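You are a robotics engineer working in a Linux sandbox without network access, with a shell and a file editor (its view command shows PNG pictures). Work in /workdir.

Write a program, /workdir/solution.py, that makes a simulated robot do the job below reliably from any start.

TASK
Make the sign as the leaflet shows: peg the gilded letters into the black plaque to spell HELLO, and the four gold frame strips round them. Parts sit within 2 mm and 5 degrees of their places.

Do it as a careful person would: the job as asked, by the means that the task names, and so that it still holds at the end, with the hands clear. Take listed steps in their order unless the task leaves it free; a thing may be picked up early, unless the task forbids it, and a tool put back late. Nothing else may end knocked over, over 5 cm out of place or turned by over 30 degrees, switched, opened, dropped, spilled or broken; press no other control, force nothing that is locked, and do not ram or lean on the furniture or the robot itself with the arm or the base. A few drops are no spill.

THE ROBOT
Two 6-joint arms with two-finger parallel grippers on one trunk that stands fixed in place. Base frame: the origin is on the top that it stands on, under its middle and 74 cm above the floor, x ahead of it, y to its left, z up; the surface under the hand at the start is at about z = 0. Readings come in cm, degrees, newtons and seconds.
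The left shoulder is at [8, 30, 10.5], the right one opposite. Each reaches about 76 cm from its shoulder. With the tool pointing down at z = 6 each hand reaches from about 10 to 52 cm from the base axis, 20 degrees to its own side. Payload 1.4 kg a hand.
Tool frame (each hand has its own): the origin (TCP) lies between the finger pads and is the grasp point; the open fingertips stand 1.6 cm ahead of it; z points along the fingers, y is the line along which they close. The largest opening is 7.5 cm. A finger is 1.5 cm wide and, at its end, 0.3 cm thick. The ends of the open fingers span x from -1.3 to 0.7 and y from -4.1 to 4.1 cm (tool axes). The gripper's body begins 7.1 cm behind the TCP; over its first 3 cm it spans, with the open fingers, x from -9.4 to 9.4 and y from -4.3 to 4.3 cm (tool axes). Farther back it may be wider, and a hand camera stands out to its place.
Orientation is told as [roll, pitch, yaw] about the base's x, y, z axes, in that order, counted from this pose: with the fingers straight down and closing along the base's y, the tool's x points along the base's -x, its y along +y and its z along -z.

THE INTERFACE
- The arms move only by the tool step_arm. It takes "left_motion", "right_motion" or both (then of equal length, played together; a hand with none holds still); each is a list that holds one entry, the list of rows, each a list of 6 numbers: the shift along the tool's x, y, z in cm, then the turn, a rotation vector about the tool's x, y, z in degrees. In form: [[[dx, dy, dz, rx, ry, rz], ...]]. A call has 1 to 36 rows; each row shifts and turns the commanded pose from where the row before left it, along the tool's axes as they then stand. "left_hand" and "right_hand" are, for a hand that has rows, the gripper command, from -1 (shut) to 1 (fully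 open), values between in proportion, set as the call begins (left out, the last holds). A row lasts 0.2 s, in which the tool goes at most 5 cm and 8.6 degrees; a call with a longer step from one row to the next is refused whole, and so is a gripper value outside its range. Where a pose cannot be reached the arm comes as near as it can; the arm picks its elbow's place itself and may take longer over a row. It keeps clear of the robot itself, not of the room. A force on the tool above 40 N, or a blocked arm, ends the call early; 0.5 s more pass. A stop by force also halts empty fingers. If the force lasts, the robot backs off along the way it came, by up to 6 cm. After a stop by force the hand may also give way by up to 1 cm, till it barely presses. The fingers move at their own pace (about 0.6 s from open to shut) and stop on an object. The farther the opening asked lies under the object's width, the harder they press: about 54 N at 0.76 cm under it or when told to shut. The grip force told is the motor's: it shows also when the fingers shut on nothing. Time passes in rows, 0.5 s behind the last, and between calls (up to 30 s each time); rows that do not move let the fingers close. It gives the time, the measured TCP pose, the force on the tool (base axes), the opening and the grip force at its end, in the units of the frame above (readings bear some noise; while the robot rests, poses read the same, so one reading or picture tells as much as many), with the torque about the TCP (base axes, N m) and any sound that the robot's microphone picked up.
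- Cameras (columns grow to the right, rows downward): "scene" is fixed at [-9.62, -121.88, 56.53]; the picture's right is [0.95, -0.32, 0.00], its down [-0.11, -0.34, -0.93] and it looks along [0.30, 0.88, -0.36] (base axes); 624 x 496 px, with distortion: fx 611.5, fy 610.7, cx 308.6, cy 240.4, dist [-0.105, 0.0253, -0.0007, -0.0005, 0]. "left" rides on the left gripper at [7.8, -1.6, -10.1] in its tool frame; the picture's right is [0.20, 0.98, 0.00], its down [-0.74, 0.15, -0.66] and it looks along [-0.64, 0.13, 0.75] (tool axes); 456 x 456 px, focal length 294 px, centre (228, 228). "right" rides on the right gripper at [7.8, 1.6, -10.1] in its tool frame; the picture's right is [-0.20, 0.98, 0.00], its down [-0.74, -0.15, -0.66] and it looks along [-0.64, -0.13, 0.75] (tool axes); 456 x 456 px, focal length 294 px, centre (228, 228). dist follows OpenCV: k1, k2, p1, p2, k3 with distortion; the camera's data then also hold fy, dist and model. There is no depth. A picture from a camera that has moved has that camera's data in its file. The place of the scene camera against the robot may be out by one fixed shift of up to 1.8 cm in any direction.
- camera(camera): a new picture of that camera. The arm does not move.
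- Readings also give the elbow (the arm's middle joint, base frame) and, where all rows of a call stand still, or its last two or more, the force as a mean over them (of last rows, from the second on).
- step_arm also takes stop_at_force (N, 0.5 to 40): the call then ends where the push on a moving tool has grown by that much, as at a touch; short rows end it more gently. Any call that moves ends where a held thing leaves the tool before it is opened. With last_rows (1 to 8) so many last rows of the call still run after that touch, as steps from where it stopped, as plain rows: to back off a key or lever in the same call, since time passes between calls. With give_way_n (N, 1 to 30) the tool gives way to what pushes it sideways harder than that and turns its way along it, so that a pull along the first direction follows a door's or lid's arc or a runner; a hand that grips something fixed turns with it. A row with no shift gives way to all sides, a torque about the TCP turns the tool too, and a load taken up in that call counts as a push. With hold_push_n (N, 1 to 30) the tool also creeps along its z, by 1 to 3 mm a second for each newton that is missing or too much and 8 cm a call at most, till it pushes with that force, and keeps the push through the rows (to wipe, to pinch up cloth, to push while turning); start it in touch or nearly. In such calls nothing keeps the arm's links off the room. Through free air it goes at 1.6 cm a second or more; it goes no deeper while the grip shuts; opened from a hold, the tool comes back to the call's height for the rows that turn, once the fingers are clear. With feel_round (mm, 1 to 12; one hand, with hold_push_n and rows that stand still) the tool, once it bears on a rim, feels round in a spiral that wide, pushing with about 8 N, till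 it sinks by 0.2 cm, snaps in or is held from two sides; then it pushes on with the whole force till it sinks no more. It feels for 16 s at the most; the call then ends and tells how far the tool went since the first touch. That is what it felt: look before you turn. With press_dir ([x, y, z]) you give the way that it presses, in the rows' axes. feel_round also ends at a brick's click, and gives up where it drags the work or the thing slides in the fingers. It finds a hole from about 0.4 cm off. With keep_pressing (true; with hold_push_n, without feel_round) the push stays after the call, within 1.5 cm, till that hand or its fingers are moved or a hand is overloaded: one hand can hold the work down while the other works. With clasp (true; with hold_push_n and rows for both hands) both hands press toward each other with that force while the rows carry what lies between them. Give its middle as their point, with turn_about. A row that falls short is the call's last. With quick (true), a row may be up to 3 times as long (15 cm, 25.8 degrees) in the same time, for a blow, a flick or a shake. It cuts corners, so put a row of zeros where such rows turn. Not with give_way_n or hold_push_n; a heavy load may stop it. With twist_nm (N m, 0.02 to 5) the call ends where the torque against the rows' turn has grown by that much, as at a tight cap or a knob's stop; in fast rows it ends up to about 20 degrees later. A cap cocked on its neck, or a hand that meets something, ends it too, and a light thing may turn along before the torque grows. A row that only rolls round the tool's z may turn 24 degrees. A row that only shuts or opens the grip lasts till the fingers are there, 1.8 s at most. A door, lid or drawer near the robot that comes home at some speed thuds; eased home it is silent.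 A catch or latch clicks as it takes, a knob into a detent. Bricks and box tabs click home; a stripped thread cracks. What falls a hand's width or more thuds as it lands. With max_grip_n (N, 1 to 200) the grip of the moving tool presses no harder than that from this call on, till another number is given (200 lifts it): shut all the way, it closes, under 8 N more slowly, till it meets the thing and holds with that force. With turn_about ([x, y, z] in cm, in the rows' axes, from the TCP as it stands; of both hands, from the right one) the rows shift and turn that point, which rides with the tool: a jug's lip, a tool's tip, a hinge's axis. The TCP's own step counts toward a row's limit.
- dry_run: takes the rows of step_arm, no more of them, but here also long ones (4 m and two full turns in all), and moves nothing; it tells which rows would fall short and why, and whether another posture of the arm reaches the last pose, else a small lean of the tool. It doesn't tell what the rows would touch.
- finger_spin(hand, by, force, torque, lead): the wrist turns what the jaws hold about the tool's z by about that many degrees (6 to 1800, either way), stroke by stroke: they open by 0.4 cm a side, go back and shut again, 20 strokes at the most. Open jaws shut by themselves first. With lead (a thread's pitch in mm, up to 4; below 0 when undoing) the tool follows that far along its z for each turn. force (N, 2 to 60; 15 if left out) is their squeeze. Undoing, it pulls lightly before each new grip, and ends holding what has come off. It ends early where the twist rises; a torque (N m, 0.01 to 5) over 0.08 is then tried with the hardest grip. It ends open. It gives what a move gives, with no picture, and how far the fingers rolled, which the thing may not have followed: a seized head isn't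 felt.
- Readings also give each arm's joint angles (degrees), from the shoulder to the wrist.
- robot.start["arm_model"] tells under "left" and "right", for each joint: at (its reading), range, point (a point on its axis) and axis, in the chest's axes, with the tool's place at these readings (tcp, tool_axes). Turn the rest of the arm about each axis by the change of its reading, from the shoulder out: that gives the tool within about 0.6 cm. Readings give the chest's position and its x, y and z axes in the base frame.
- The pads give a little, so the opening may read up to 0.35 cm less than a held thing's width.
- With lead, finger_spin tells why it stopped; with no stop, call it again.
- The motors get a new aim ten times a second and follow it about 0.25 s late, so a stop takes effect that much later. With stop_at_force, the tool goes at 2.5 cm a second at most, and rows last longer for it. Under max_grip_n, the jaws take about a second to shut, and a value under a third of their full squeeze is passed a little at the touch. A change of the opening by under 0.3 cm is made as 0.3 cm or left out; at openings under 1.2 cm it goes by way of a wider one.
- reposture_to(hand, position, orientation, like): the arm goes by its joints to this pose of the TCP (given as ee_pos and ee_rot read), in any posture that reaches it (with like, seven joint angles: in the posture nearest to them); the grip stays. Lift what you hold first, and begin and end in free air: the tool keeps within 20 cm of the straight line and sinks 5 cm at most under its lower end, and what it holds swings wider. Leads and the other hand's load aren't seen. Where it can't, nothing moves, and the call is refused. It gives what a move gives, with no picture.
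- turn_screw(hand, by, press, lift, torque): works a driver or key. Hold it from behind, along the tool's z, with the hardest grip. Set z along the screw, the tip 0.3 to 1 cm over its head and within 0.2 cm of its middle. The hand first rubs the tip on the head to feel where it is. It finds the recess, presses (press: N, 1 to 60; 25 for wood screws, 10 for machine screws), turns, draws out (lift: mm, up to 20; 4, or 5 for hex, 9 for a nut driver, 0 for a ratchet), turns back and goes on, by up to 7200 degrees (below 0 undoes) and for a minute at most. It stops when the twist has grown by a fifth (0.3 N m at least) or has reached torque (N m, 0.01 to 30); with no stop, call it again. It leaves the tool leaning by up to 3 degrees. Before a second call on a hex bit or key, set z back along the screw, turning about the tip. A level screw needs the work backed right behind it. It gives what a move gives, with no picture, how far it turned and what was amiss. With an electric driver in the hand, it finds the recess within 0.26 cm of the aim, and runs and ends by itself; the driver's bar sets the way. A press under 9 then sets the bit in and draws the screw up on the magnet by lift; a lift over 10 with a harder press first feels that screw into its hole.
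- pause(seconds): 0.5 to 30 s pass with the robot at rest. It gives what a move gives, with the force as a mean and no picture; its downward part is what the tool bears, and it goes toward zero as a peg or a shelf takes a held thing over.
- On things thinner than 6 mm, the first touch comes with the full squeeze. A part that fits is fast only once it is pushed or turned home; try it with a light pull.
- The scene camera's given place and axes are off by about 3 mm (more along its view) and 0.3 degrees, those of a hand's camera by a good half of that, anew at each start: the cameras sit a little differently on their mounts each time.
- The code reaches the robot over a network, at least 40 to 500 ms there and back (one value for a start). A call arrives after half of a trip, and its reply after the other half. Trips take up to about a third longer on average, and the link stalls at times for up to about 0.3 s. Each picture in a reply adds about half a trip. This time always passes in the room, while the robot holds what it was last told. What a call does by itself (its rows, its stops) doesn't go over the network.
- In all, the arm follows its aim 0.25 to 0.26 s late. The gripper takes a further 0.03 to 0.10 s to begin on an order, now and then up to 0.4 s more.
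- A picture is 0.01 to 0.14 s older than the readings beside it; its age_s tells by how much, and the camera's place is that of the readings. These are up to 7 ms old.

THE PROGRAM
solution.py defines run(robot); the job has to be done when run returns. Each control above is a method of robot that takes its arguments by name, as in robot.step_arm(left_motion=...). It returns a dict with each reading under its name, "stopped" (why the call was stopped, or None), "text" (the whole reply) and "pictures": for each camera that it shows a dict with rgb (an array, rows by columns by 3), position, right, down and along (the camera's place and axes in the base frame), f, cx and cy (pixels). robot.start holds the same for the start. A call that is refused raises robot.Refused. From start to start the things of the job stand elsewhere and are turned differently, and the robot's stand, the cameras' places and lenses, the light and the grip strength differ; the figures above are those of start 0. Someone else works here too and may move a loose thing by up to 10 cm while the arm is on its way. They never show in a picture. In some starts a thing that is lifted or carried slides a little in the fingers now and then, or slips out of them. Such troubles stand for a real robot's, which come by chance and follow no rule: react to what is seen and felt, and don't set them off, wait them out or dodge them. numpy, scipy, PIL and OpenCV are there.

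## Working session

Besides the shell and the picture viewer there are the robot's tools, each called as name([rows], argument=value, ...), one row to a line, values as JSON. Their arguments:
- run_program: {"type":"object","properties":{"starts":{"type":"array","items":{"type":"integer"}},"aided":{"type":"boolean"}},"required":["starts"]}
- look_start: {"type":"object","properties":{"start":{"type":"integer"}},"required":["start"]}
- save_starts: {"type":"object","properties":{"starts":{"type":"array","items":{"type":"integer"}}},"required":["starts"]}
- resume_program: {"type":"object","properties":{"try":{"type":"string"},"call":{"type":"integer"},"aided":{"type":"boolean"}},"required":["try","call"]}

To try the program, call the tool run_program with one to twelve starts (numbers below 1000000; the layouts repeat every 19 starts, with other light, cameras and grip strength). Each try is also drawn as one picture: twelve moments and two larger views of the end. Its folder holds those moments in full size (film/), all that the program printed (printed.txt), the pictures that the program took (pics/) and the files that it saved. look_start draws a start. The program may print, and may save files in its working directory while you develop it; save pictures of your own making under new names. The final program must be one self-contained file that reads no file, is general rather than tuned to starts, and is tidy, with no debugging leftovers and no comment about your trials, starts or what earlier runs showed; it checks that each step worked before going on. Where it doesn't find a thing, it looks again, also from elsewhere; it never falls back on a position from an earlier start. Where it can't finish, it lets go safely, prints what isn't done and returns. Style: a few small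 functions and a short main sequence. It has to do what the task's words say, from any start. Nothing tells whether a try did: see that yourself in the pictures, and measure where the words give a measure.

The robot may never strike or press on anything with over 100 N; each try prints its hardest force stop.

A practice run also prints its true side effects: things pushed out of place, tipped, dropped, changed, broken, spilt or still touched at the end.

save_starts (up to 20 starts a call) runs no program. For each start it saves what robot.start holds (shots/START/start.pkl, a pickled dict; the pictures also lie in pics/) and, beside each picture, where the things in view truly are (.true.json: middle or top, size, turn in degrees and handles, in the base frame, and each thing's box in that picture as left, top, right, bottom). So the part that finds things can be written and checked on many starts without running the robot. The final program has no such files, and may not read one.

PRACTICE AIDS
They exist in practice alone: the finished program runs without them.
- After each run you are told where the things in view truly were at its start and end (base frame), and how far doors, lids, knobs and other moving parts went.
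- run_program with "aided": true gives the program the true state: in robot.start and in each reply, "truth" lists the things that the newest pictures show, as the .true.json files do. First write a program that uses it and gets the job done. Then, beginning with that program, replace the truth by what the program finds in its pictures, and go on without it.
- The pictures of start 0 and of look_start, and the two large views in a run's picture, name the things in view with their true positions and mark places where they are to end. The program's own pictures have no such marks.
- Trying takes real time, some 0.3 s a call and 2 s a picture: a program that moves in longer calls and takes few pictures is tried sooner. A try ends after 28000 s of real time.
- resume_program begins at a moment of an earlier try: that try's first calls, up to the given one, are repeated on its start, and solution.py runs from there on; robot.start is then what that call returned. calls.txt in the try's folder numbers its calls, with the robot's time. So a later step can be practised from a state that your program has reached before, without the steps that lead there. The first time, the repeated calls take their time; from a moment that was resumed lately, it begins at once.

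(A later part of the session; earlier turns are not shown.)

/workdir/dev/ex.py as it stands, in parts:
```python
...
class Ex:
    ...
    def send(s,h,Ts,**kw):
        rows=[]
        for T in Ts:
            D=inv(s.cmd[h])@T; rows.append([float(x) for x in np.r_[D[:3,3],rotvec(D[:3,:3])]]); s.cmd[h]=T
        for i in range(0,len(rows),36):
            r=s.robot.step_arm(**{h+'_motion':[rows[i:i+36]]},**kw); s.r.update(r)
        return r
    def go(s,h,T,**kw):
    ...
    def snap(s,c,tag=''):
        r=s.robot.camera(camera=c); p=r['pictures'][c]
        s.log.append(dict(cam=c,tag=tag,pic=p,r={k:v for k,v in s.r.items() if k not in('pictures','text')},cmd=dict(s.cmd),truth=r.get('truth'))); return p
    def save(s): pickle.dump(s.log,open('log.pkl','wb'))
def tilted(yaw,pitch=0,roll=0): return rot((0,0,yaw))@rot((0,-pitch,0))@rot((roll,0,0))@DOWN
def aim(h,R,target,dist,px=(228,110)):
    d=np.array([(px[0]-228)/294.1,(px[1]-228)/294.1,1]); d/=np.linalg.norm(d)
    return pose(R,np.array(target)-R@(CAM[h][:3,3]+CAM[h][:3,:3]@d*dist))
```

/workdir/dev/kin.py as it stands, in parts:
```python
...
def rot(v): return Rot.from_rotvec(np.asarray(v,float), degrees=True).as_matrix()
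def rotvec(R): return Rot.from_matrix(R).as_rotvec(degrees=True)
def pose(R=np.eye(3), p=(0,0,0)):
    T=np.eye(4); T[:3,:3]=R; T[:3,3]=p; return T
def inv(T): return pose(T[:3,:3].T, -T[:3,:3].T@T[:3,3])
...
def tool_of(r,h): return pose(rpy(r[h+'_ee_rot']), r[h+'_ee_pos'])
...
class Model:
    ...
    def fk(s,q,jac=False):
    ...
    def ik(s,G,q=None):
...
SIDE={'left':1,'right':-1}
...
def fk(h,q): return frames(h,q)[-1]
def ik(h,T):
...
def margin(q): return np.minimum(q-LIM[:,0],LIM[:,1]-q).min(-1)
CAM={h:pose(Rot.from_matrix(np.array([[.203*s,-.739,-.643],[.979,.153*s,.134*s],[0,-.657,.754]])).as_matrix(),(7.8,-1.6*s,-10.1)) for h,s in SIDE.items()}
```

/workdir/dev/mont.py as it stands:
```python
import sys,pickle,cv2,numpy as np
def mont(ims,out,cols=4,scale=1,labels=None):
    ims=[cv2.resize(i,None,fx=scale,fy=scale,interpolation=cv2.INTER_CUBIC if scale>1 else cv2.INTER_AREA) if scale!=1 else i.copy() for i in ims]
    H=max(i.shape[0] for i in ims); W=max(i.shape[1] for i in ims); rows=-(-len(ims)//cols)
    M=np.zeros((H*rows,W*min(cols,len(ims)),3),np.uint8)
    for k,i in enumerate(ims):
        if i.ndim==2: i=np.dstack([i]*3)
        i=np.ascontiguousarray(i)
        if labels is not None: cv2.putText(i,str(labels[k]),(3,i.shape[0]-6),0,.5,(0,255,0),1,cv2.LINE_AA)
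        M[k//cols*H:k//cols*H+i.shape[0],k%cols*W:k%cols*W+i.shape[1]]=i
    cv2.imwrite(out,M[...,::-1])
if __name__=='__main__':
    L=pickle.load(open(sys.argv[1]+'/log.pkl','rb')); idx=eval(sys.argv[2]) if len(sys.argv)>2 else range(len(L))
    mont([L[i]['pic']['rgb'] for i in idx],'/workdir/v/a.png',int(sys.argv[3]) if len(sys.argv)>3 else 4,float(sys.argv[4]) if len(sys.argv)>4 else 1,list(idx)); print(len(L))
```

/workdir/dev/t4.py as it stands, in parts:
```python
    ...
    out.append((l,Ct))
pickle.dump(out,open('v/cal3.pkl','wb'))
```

```bash
cd /workdir; R=$(ls -d runs/*|tail -1); echo $R; python3 - <<E
import pickle,sys; sys.path.insert(0,'dev')
from mont import mont
L=pickle.load(open('$R/log.pkl','rb')); print([(i,l['tag'],l['cam'][0]) for i,l in enumerate(L)])
idx=[i for i,l in enumerate(L) if l['tag'] in 'HSELO']
mont([L[i]['pic']['rgb'][:230,90:370] for i in idx],'v/a.png',5,1.25,idx)
idx=[i for i,l in enumerate(L) if l['tag']=='grip' and l['cam']=='right'][:8]
mont([L[i]['pic']['rgb'][::-1,::-1] for i in idx],'v/b.png',4,.85,idx)
E
```

```text
runs/006_start3
[(0, 'H', 'r'), (1, 'H', 'r'), (2, 'H', 'r'), (3, 'H', 'r'), (4, 'S', 'r'), (5, 'S', 'r'), (6, 'S', 'r'), (7, 'S', 'r'), (8, 'S', 'r'), (9, 'S', 'r'), (10, 'S', 'r'), (11, 'S', 'r'), (12, 'S', 'r'), (13, 'E', 'l'), (14, 'E', 'l'), (15, 'E', 'l'), (16, 'E', 'l'), (17, 'L', 'l'), (18, 'L', 'l'), (19, 'L', 'l'), (20, 'L', 'l'), (21, 'O', 'l'), (22, 'O', 'l'), (23, 'O', 'l'), (24, 'O', 'l'), (25, 'grip', 'r'), (26, 'grip', 's'), (27, 'grip', 'r'), (28, 'grip', 's'), (29, 'grip', 'r'), (30, 'grip', 's'), (31, 'grip', 'r'), (32, 'grip', 's'), (33, 'grip', 'r'), (34, 'grip', 's'), (35, 'grip', 'r'), (36, 'grip', 's'), (37, 'grip', 'r'), (38, 'grip', 's'), (39, 'grip', 'r'), (40, 'grip', 's'), (41, 'own',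 'l'), (42, 'grip', 'r'), (43, 'grip', 's'), (44, 'grip', 'r'), (45, 'grip', 's'), (46, 'grip', 'r'), (47, 'grip', 's'), (48, 'grip', 'r'), (49, 'grip', 's'), (50, 'grip', 'r'), (51, 'grip', 's'), (52, 'grip', 'r'), (53, 'grip', 's'), (54, 'grip', 'r'), (55, 'grip', 's'), (56, 'grip', 'r'), (57, 'grip', 's'), (58, 'own', 'l'), (59, 'own', 'l')]
```

View /workdir/v/a.png

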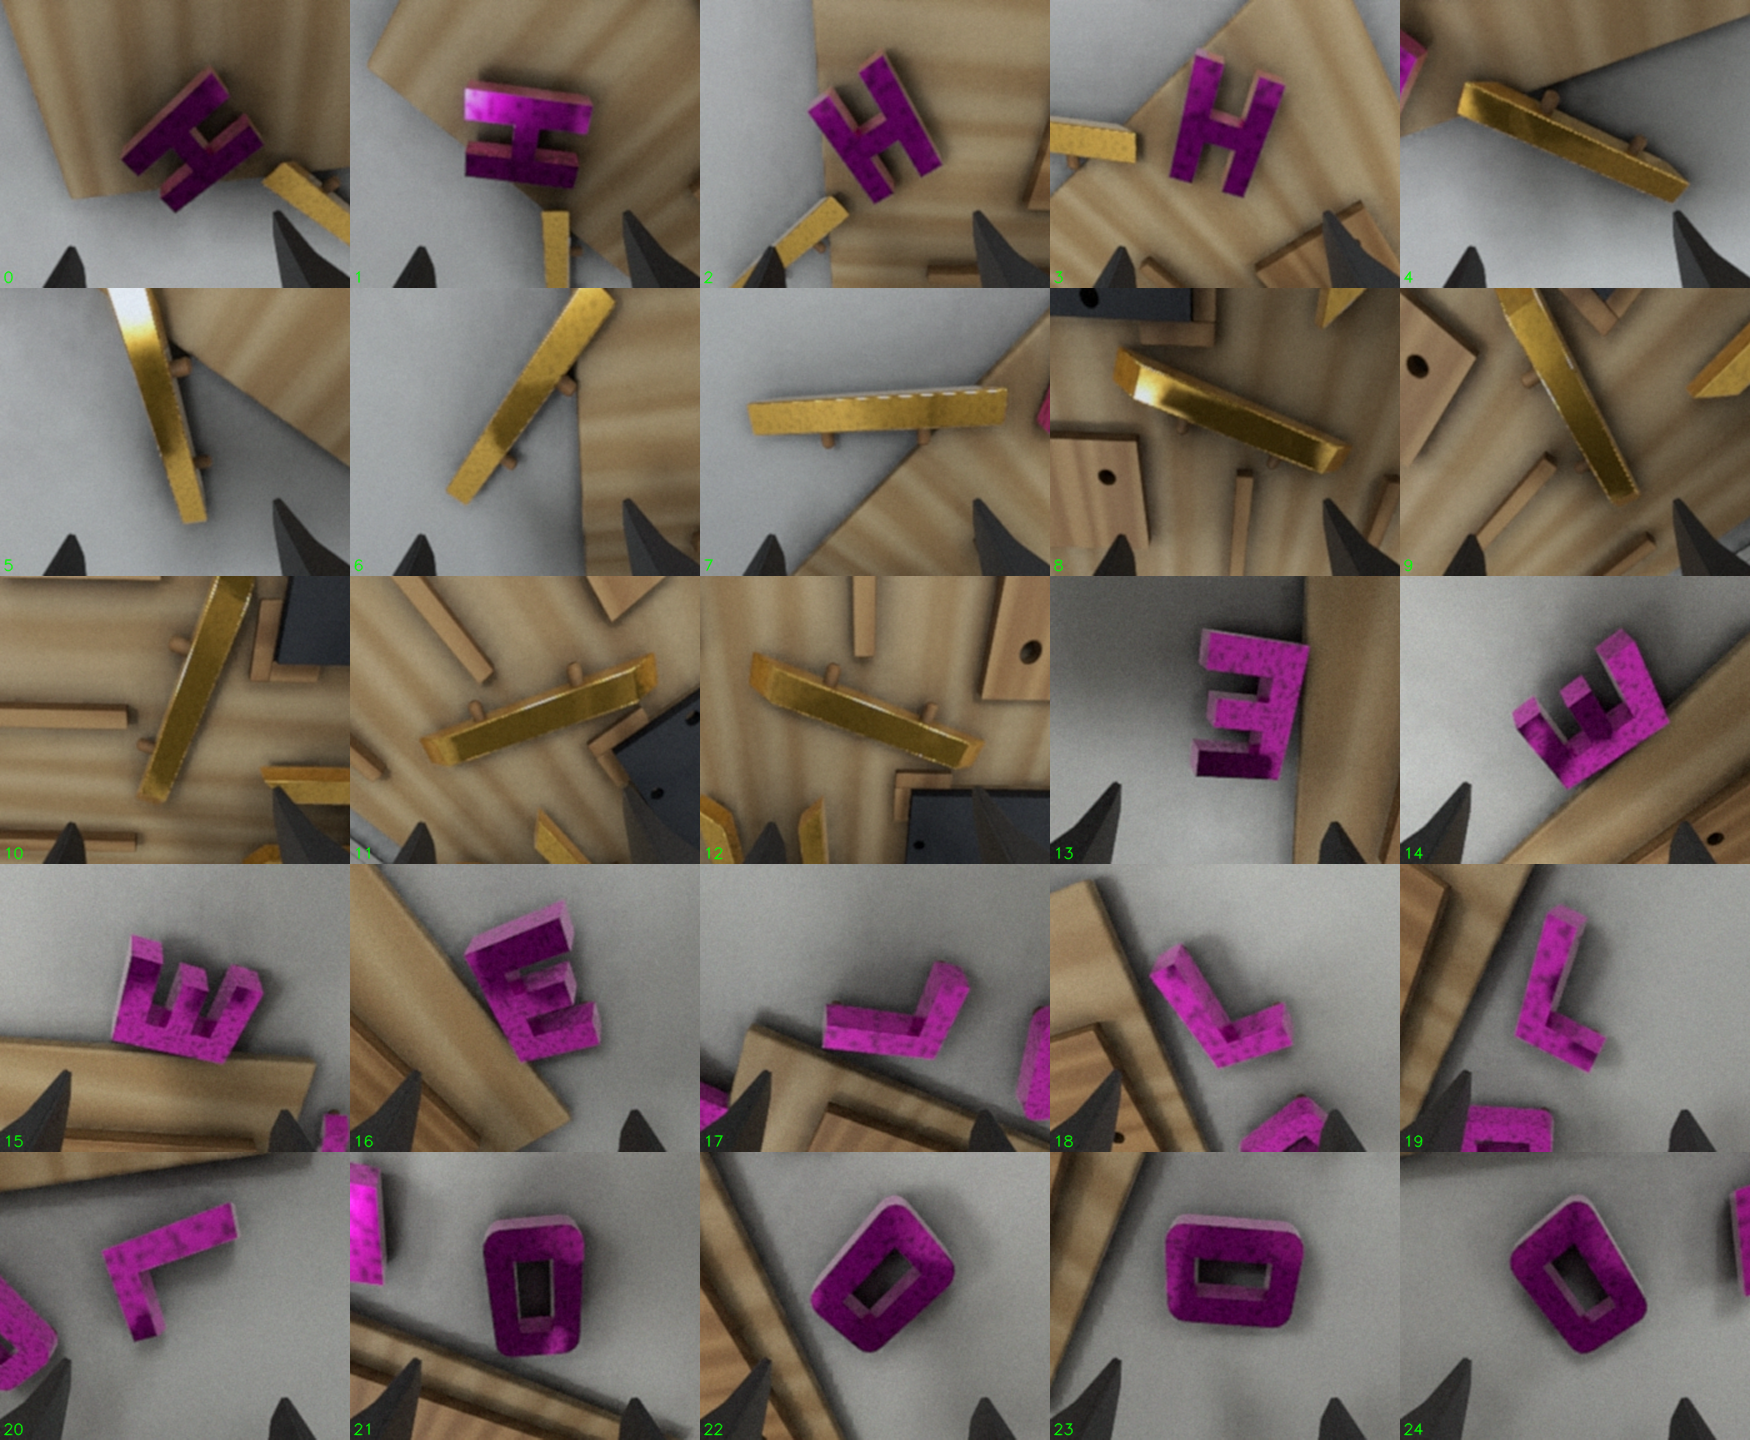

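View /workdir/v/b.png

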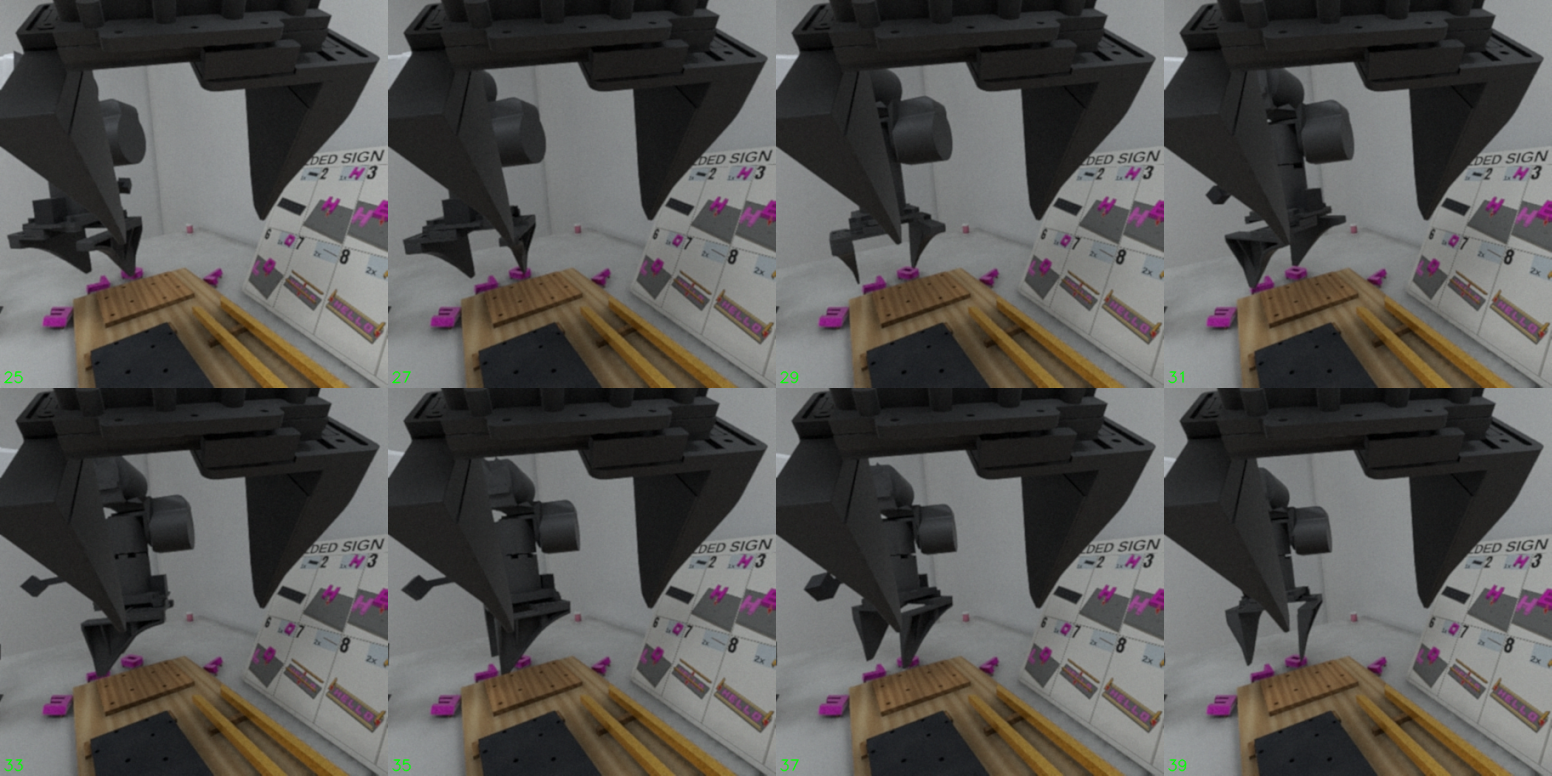

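```bash
cd /workdir; cat > dev/t5.py <<'E'
import pickle,sys,cv2; sys.path.insert(0,'dev')
from kin import *
from mont import mont
from scipy.optimize import least_squares
np.set_printoptions(precision=2,suppress=True,linewidth=150)
D=pickle.load(open('v/cal3.pkl','rb'))
cal={}
def model(h,x,r):
    return fk(h,ik(h,tool_of(r,h))+x[:6])
for h in SIDE:
    d=[(l,C) for l,C in D if l['cam']==h]
    def res(x,pr=True):
        o=[]
        for l,C in d:
            E=inv(model(h,x,l['r'])@CAM[h]@pose(rot(x[9:12]),x[6:9]))@C
            X=np.array([0,-8,22]); o.append(np.r_[(E[:3,:3]@X+E[:3,3]-X)/.05,rotvec(E[:3,:3])/.25])
        return np.r_[np.ravel(o),x[:6]/2,x[6:9]/.15,x[9:12]/.2] if pr else np.array(o)*np.repeat([.05,.25],3)
    x=least_squares(res,np.zeros(12)).x; print(h,x); print(res(x,False).T); cal[h]=x
pickle.dump(cal,open('v/calx3.pkl','wb'))
L=pickle.load(open('runs/006_start3/log.pkl','rb'))
ims=[]
for i,plane in ((33,0),(35,0),(39,1),(29,1),(50,0),(56,1)):
    l=L[i]; x=cal['right']; C=model('right',x,l['r'])@CAM['right']@pose(rot(x[9:12]),x[6:9]); T=inv(C)@model('left',cal['left'],l['r'])
    def pr(X):
        Y=np.array(X)@T[:3,:3].T+T[:3,3]; return (455-(Y[:2]/Y[2]*294.1+227.5)-[0,110]+.5)*2.4
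    im=cv2.resize(np.clip(l['pic']['rgb'][::-1,::-1][110:360,:260]*1.8,0,255).astype(np.uint8),None,fx=2.4,fy=2.4,interpolation=cv2.INTER_CUBIC)
    for a in range(-14,13,2):
        for z in range(-24,3,2):
            p=pr([a,0,z] if plane==0 else [0,a,z]); cv2.circle(im,tuple(p.astype(int)),2 if a%10==0 or z%10==0 else 1,(255,0,0) if a==0 or z==0 else (0,255,0) if a>0 else (255,255,0),-1)
    ims.append(im); print(i,'cam in tool',inv(T)[:3,3])
mont(ims,'v/a.png',3)
E
python3 dev/t5.py
```

```text
left [ 0.31  0.04  1.62 -1.56  0.59 -1.96 -0.18  0.15  0.32 -0.34 -0.09 -0.03]
[[ 0.01  0.08 -0.12  0.06  0.11 -0.02 -0.06 -0.07]
 [ 0.03 -0.03 -0.09 -0.13 -0.09  0.06  0.02  0.25]
 [-0.09 -0.04  0.05 -0.03  0.04  0.01  0.01  0.08]
 [-0.21 -0.04  0.4  -0.06  0.11 -0.19  0.15 -0.41]
 [-0.15  0.39  0.53 -0.23  0.11  0.09  0.15 -0.84]
 [-0.16  0.1   0.5  -0.32  0.08  0.2   0.35 -0.72]]
right [ 0.68  0.15  0.62 -0.85  1.25 -2.99  0.06  0.04 -0.29 -0.38 -0.09 -0.15]
[[ 0.06  0.01 -0.   -0.18  0.06 -0.02 -0.    0.   -0.06 -0.01 -0.    0.08  0.07]
 [ 0.    0.04 -0.08  0.04 -0.13 -0.    0.02  0.05 -0.03 -0.03 -0.09  0.22 -0.  ]
 [-0.08 -0.07 -0.03  0.    0.15  0.05 -0.07  0.02  0.05  0.   -0.01  0.04 -0.08]
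 [-0.19  0.06  0.33  0.13  0.   -0.19 -0.09 -0.07 -0.17 -0.12  0.04 -0.22 -0.17]
 [ 0.1  -0.18 -0.13 -0.37  0.02  0.26  0.14 -0.05  0.08 -0.09  0.    0.03 -0.02]
 [-0.03  0.05 -0.24  0.02 -0.07  0.49  0.16  0.2  -0.39 -0.17 -0.42  0.17 -0.03]]
33 cam in tool [-14.36 -35.34 -12.89]
35 cam in tool [  5.45 -37.54 -13.01]
39 cam in tool [ 35.47 -14.01 -12.95]
29 cam in tool [-37.75  -5.41 -12.76]
50 cam in tool [-14.3  -35.31 -12.83]
56 cam in tool [ 35.33 -13.94 -13.03]
```

View /workdir/v/a.png

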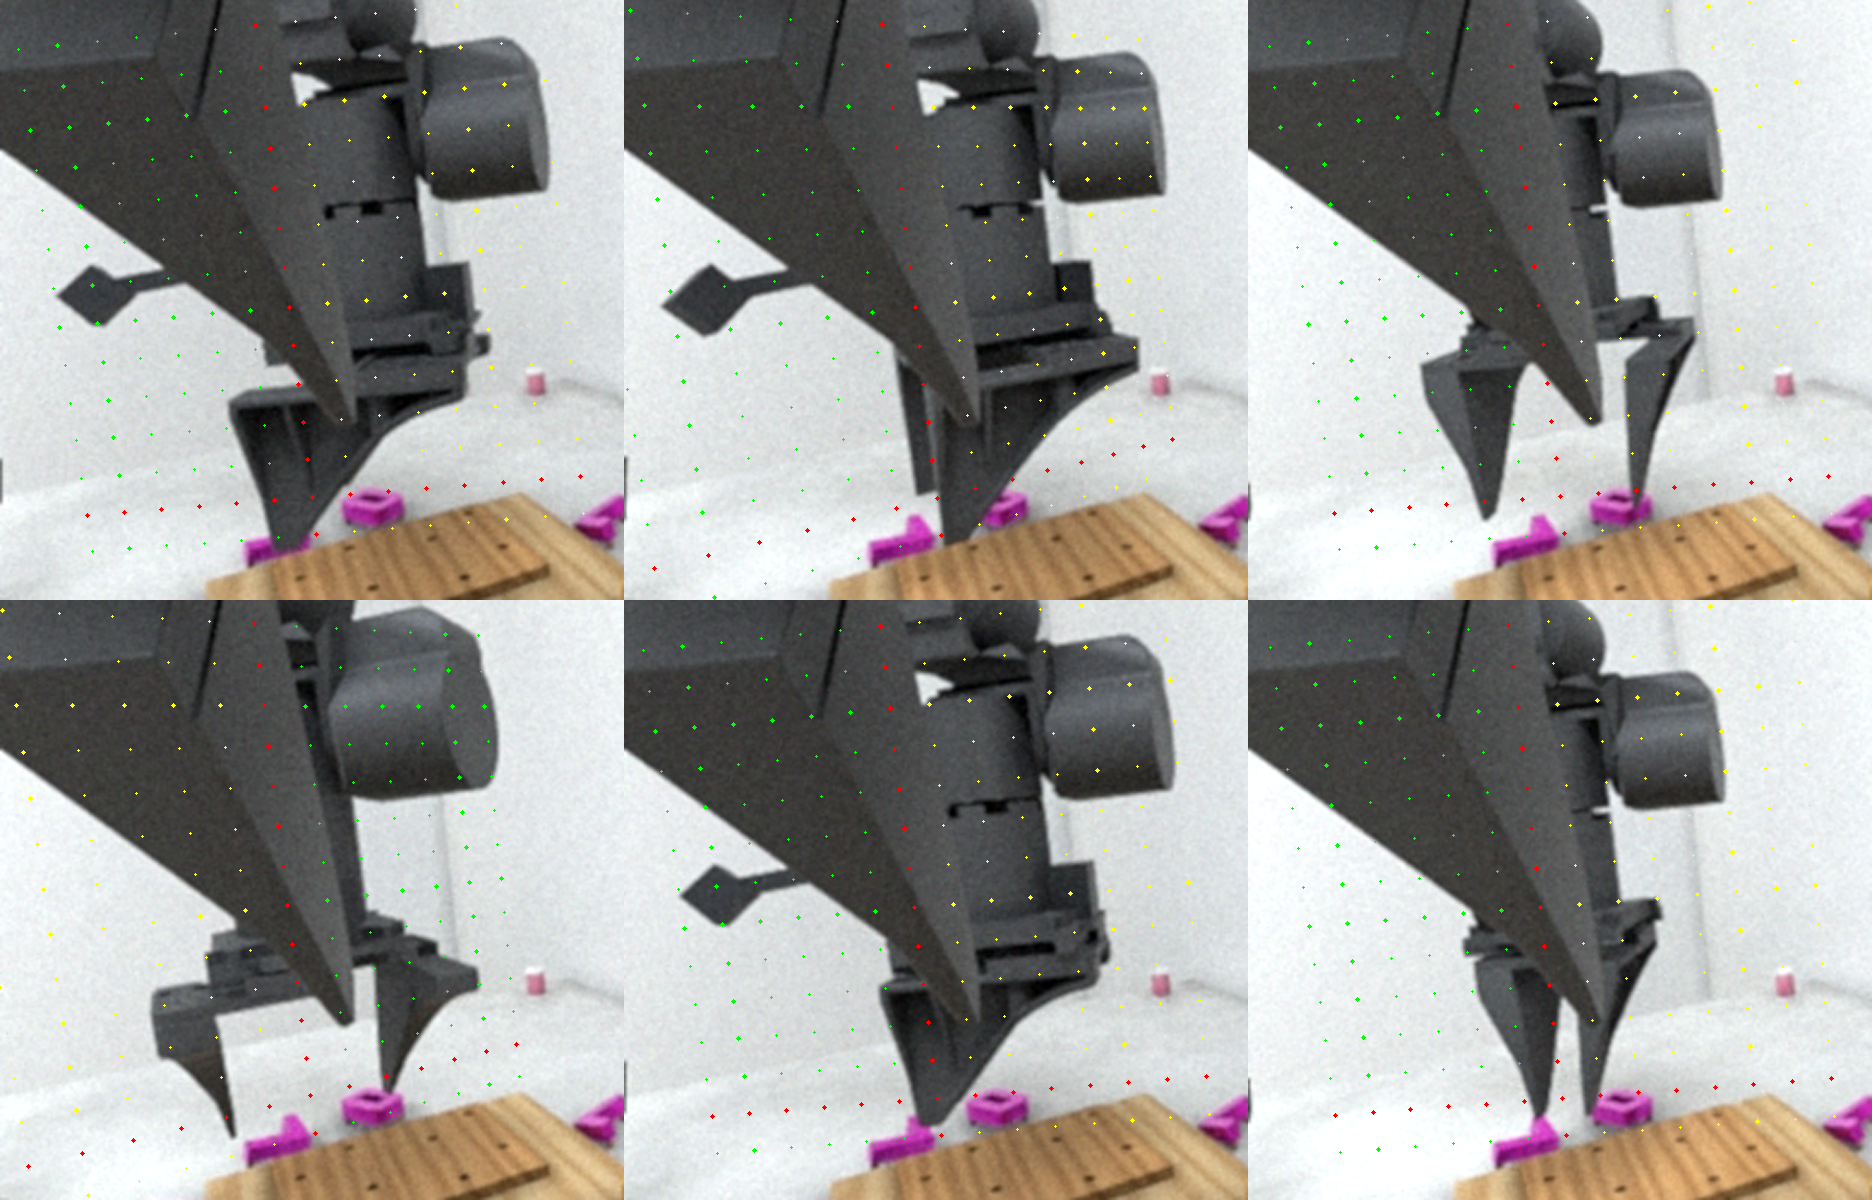

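```bash
cd /workdir
cat > dev/t6.py <<'E'
import pickle,sys,cv2; sys.path.insert(0,'dev')
import numpy as np
from mont import mont
ims=[]
for s in (0,1,5,6,8,9,10,11,13,14,16,18):
    d=pickle.load(open(f'shots/{s}/start.pkl','rb')); rgb=d['pictures']['right']['rgb']
    L=np.log(cv2.GaussianBlur(rgb.astype(np.float32),(0,0),1)+8)
    a=L[...,0]-L[...,1]; b=L[...,1]-L[...,2]
    grey=(np.abs(a)<.15)&(np.abs(b)<.25)&(L[...,1]>4.4)
    a0,b0=np.median(a[grey]),np.median(b[grey]); print(s,round(a0,3),round(b0,3),end=' | ')
    a-=a0;b-=b0
    g=b-1.5*a
    v=cv2.applyColorMap(np.clip((g+.1)/.8*255,0,255).astype(np.uint8),cv2.COLORMAP_TURBO)[...,::-1]
    ims+= [rgb[:230],v[:230]]
mont(ims,'v/a.png',4,.9)
E
python3 dev/t6.py
```

```text
0 0.038 0.108 | 1 0.013 0.038 | 5 0.009 0.055 | 6 0.042 0.062 | 8 0.022 0.04 | 9 0.011 0.055 | 10 0.061 0.088 | 11 0.058 0.059 | 13 -0.002 0.042 | 14 -0.047 -0.011 | 16 -0.012 0.013 | 18 0.047 0.106 | 
```

View /workdir/v/a.png

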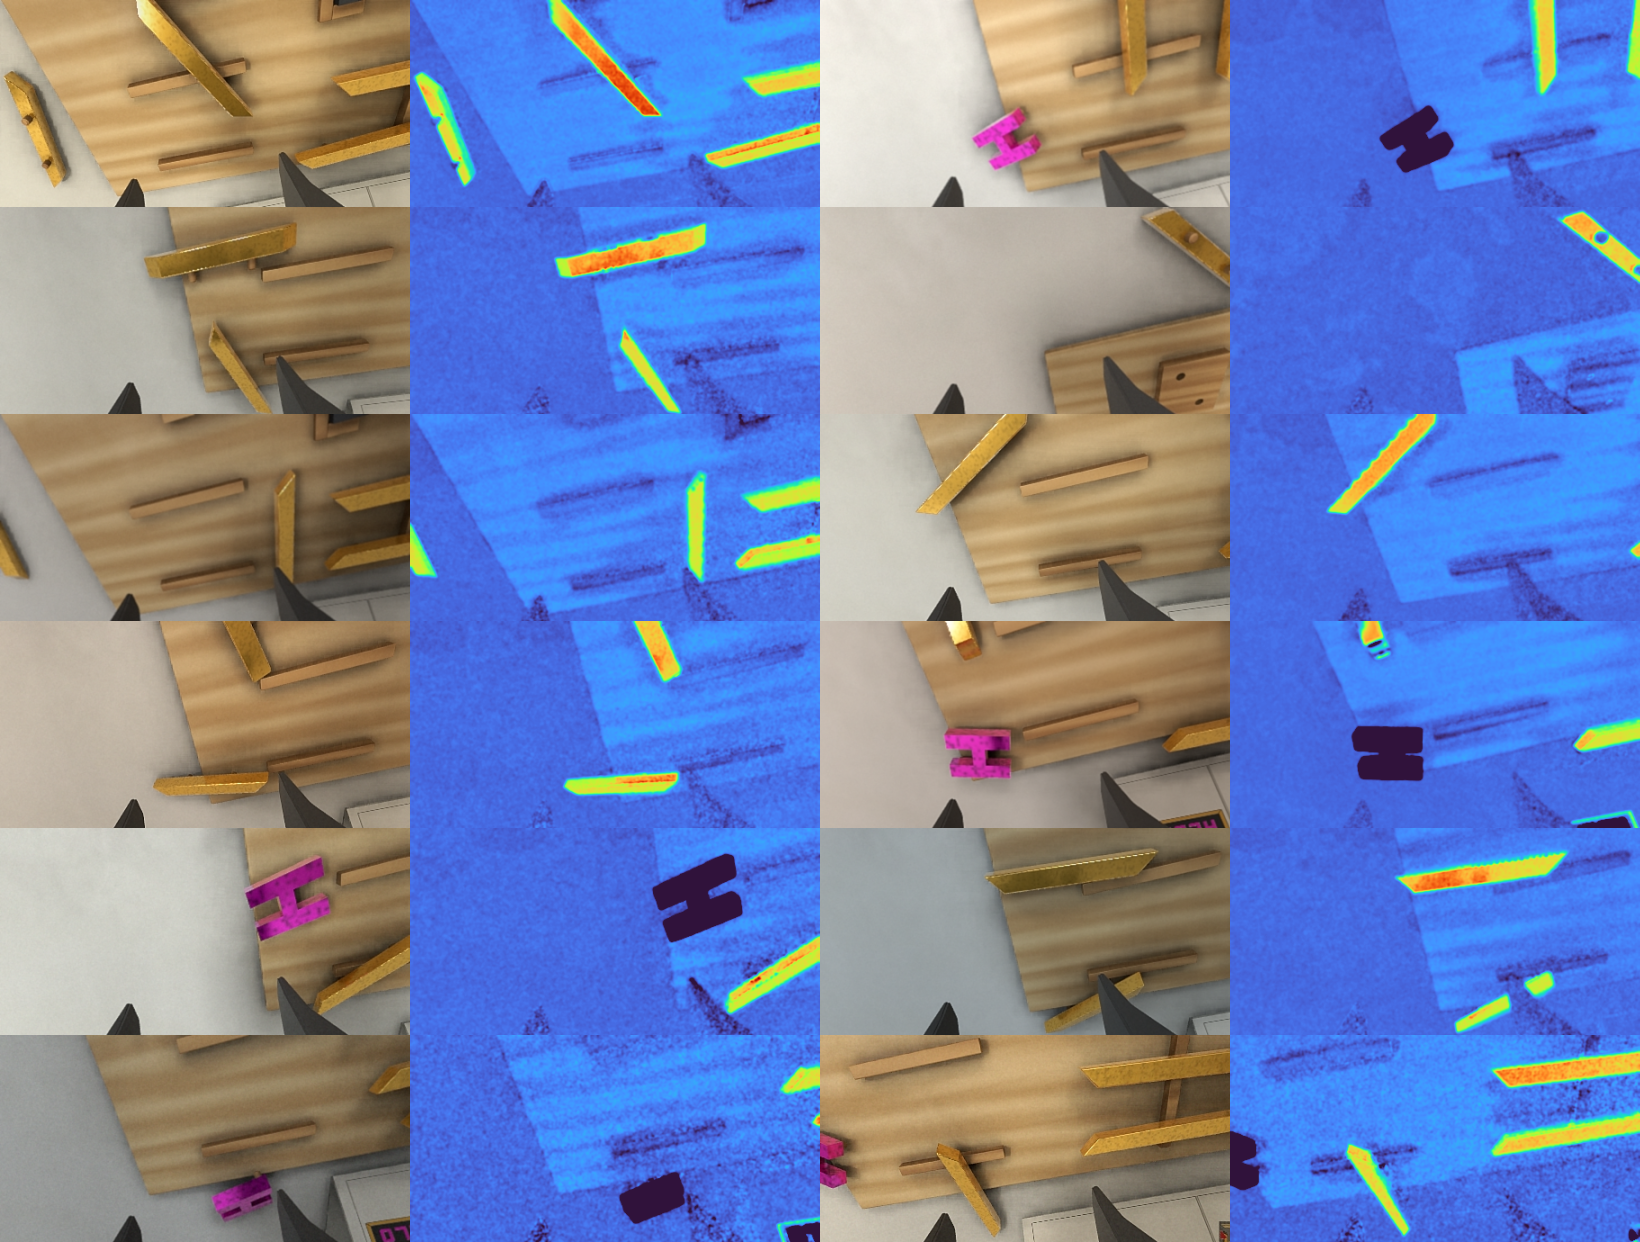

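```bash
cd /workdir
cat > dev/t7.py <<'E'
import pickle,sys,cv2; sys.path.insert(0,'dev')
from kin import *
from mont import mont
L=pickle.load(open('runs/006_start3/log.pkl','rb'))
ims=[]
for i in (21,58,59):
    im=np.clip((L[i]['pic']['rgb']/255.)**.6*300,0,255).astype(np.uint8)[140:400,40:400]
    im=cv2.resize(im,None,fx=1.7,fy=1.7,interpolation=cv2.INTER_CUBIC); w=L[i]['r']['left_grip_width']; print(w)
    T=inv(CAM['left'])
    for s in (-1,1):
      for x in (-2,-1,0,1):
        for z in (-4,-3,-2,-1,0,1,1.6):
            Y=T[:3,:3]@[x,s*w/2,z]+T[:3,3]; p=(Y[:2]/Y[2]*294.1+228-[40,140])*1.7
            cv2.circle(im,tuple(p.astype(int)),1,(255,0,0) if x==0 or z==0 else (0,255,0),-1)
    ims.append(im)
mont(ims,'v/a.png',3)
E
python3 dev/t7.py
```

```text
7.49
2.28
0.0
```

View /workdir/v/a.png

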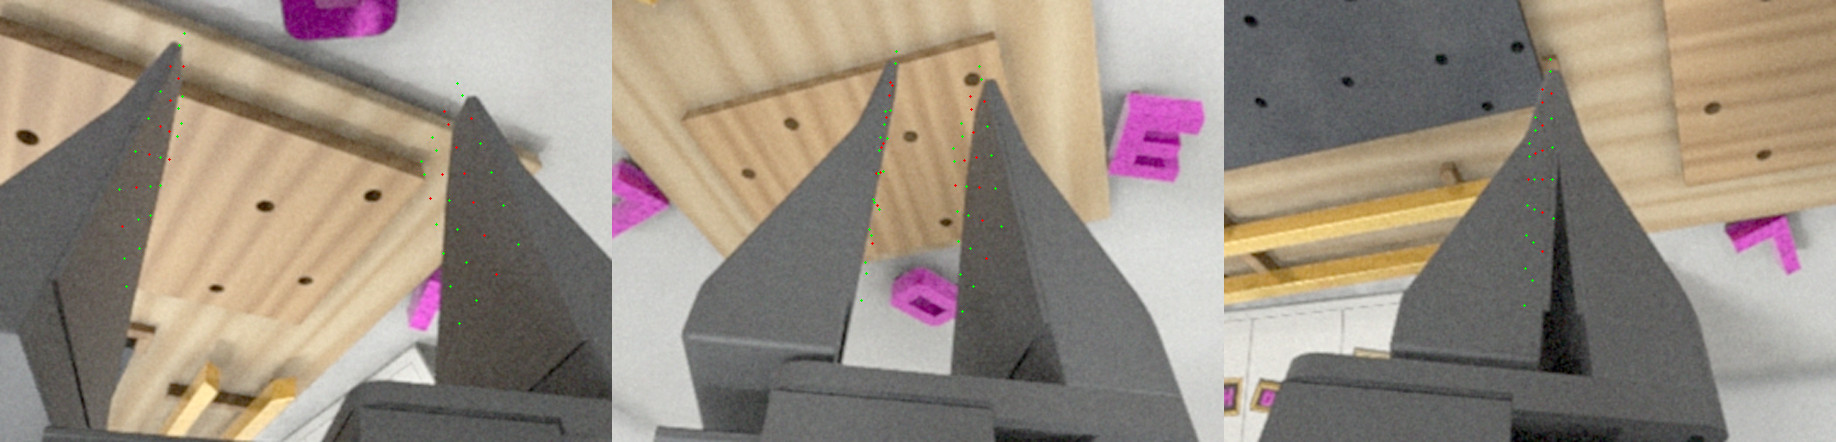

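```bash
cd /workdir; cat > dev/e3.py <<'E'
GP=np.array([[x,y,z] for z,xs,ys in((1.6,(0,),(-4,4)),(-7,(-9.4,1),(-7,7)),(-11.5,(11,),(-3,3)),(-20,(-14,0),(-4,4))) for x in xs for y in ys])
def ok(h,q,PY):
    T=fk(h,q); X=GP@T[:3,:3].T+T[:3,3]
    return margin(q)>2 and X[:,2].min()>7 and (X[:,0]-.4*X[:,2]).max()<42 and X[:,0].min()>8 and (X[:,1]*SIDE[h]).min()>-22
def run(robot):
    e=Ex(robot); rng=np.random.default_rng(1)
    P=np.array([t['centre'] for t in robot.start['truth'] if 'plaque' in t['name']][0])+[0,0,.6]
    for h in SIDE: e.go(h,pose(tilted(SIDE[h]*80),[18,SIDE[h]*52,13]))
    for h in SIDE:
        for g in (1,.35,-.3,-.7,-1,1):
            e.send(h,[e.cmd[h]]*4,**{h+'_hand':g}); e.snap(h,'own')
    for h in SIDE:
        home=e.cmd[h]; n=0; tries=0
        e.go(h,pose(tilted(0,20),[30,SIDE[h]*25,18]))
        while n<26 and tries<100000:
            tries+=1
            R=tilted(rng.uniform(-180,180),rng.uniform(-40,40),rng.uniform(-65,65))
            T=aim(h,R,P+[0,rng.uniform(-5,5),0],rng.uniform(20,32),(228,100)); q=ik(h,T); q0=ik(h,e.cmd[h])
            if margin(q)<2: continue
            c=(T@CAM[h])[:3,3]-P
            if c[2]/np.linalg.norm(c)<.65 or np.abs(q-q0).max()>90 or not all(ok(h,q0+(q-q0)*k/8,P[1]) for k in range(1,9)): continue
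            e.go(h,T); e.snap(h,'plaque'); n+=1
        e.go(h,pose(tilted(0,20),[30,SIDE[h]*25,18])); e.go(h,home)
    e.log[0]['P']=P
    e.save()
E
cat dev/kin.py dev/ex.py dev/e3.py > solution.py
```

```text
(no output)
```

run_program(starts=[9,12,16], aided=true)

```text
start 9: the program ran to its end; ended at 177 s after 136 calls; force stops 0; side effects: none; picture: runs/007_start9/film.png
truly, at the start (base frame, cm): gilded letter middle [26.5, -30.8, 2.2], turned 41.0 degrees; gilded letter middle [47.1, 32.6, 1.7], turned -126.0 degrees; gilded letter middle [29.1, 43.5, 1.8], turned -61.0 degrees; gilded letter middle [41.6, 39.9, 1.1], turned -171.0 degrees; long frame strip middle [40.7, 0.0, 2.4], turned -90.0 degrees; long frame strip middle [45.5, 0.0, 2.4], turned 90.0 degrees; short frame strip middle [19.8, -22.2, 1.1], turned -103.0 degrees; short frame strip middle [35.5, -32.8, 2.2], turned -63.0 degrees; sign project board middle [35.7, 0.0, 1.1], turned -90.0 degrees; black sign plaque middle [30.1, 0.0, 1.8], turned -90.0 degrees; sign leaflet middle [62.8, 2.3, 13.3], turned -91.0 degrees
truly, at the end (base frame, cm): gilded letter middle [26.5, -30.8, 2.2], turned 41.0 degrees; gilded letter middle [47.1, 32.6, 1.7], turned -126.0 degrees; gilded letter middle [29.1, 43.5, 1.8], turned -61.0 degrees; gilded letter middle [41.6, 39.9, 1.1], turned -171.0 degrees; long frame strip middle [40.7, 0.0, 2.4], turned -90.0 degrees; long frame strip middle [45.5, 0.0, 2.4], turned 90.0 degrees; short frame strip middle [19.8, -22.2, 1.1], turned -103.0 degrees; short frame strip middle [35.5, -32.8, 2.2], turned -63.0 degrees

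start 12: the program ran to its end; ended at 193 s after 136 calls; force stops 0; side effects: none; picture: runs/007_start12/film.png
truly, at the start (base frame, cm): gilded letter middle [32.0, -31.5, 2.2], turned -158.0 degrees; gilded letter middle [22.7, 25.2, 1.7], turned -120.0 degrees; gilded letter middle [25.8, 42.8, 1.8], turned -51.0 degrees; gilded letter middle [17.5, 12.9, 1.8], turned -13.0 degrees; gilded letter middle [30.7, 24.0, 2.4], turned -90.0 degrees; long frame strip middle [40.7, 0.0, 2.4], turned -90.0 degrees; long frame strip middle [45.5, 0.0, 2.4], turned 90.0 degrees; short frame strip middle [47.9, -35.6, 1.7], turned -109.0 degrees; short frame strip middle [40.5, -30.4, 1.7], turned 101.0 degrees; sign project board middle [35.7, 0.0, 1.1], turned -90.0 degrees; black sign plaque middle [30.1, 0.0, 1.8], turned -90.0 degrees; sign leaflet middle [62.7, -4.3, 13.3], turned -92.0 degrees
truly, at the end (base frame, cm): gilded letter middle [32.0, -31.5, 2.2], turned -158.0 degrees; gilded letter middle [22.7, 25.2, 1.7], turned -120.0 degrees; gilded letter middle [25.8, 42.8, 1.8], turned -51.0 degrees; gilded letter middle [17.5, 12.9, 1.8], turned -13.0 degrees; gilded letter middle [30.7, 24.0, 2.4], turned -90.0 degrees; long frame strip middle [40.7, 0.0, 2.4], turned -90.0 degrees; long frame strip middle [45.5, 0.0, 2.4], turned 90.0 degrees; short frame strip middle [47.9, -35.6, 1.7], turned -109.0 degrees; short frame strip middle [40.5, -30.4, 1.7], turned 101.0 degrees

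start 16: the program ran to its end; ended at 178 s after 136 calls; force stops 0; side effects: none; picture: runs/007_start16/film.png
truly, at the start (base frame, cm): gilded letter middle [45.3, -27.3, 1.5], turned -173.0 degrees; gilded letter middle [39.4, 32.9, 2.3], turned -171.0 degrees; gilded letter middle [26.3, 39.9, 1.1], turned 14.0 degrees; gilded letter middle [14.6, 17.7, 1.1], turned 68.0 degrees; gilded letter middle [14.6, 2.0, 1.1], turned 40.0 degrees; long frame strip middle [37.3, -2.7, 2.4], turned 92.0 degrees; long frame strip middle [40.5, 0.0, 2.4], turned 90.0 degrees; short frame strip middle [29.3, -18.2, 2.2], turned 0.0 degrees; short frame strip middle [25.6, -32.6, 2.2], turned 13.0 degrees; sign project board middle [30.7, 0.0, 1.1], turned -90.0 degrees; sign leaflet middle [55.5, 2.1, 13.3], turned -91.0 degrees; black sign plaque middle [25.1, 0.0, 1.8], turned -90.0 degrees; masking tape middle [59.7, -67.0, 1.3], turned 110.0 degrees; thread spool middle [60.7, 67.0, 2.2], turned 90.0 degrees
truly, at the end (base frame, cm): gilded letter middle [39.4, 32.9, 2.3], turned -171.0 degrees; gilded letter middle [26.3, 39.9, 1.1], turned 14.0 degrees; gilded letter middle [14.6, 17.7, 1.1], turned 68.0 degrees; gilded letter middle [14.6, 2.0, 1.1], turned 40.0 degrees; long frame strip middle [37.3, -2.7, 2.4], turned 92.0 degrees; long frame strip middle [40.5, 0.0, 2.4], turned 90.0 degrees; short frame strip middle [29.3, -18.2, 2.2], turned 0.0 degrees; short frame strip middle [25.6, -32.6, 2.2], turned 13.0 degrees
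```

```bash
cd /workdir; ls runs
```

```text
002_start3
003_start3
005_start3
006_start3
007_start12
007_start16
007_start9
```

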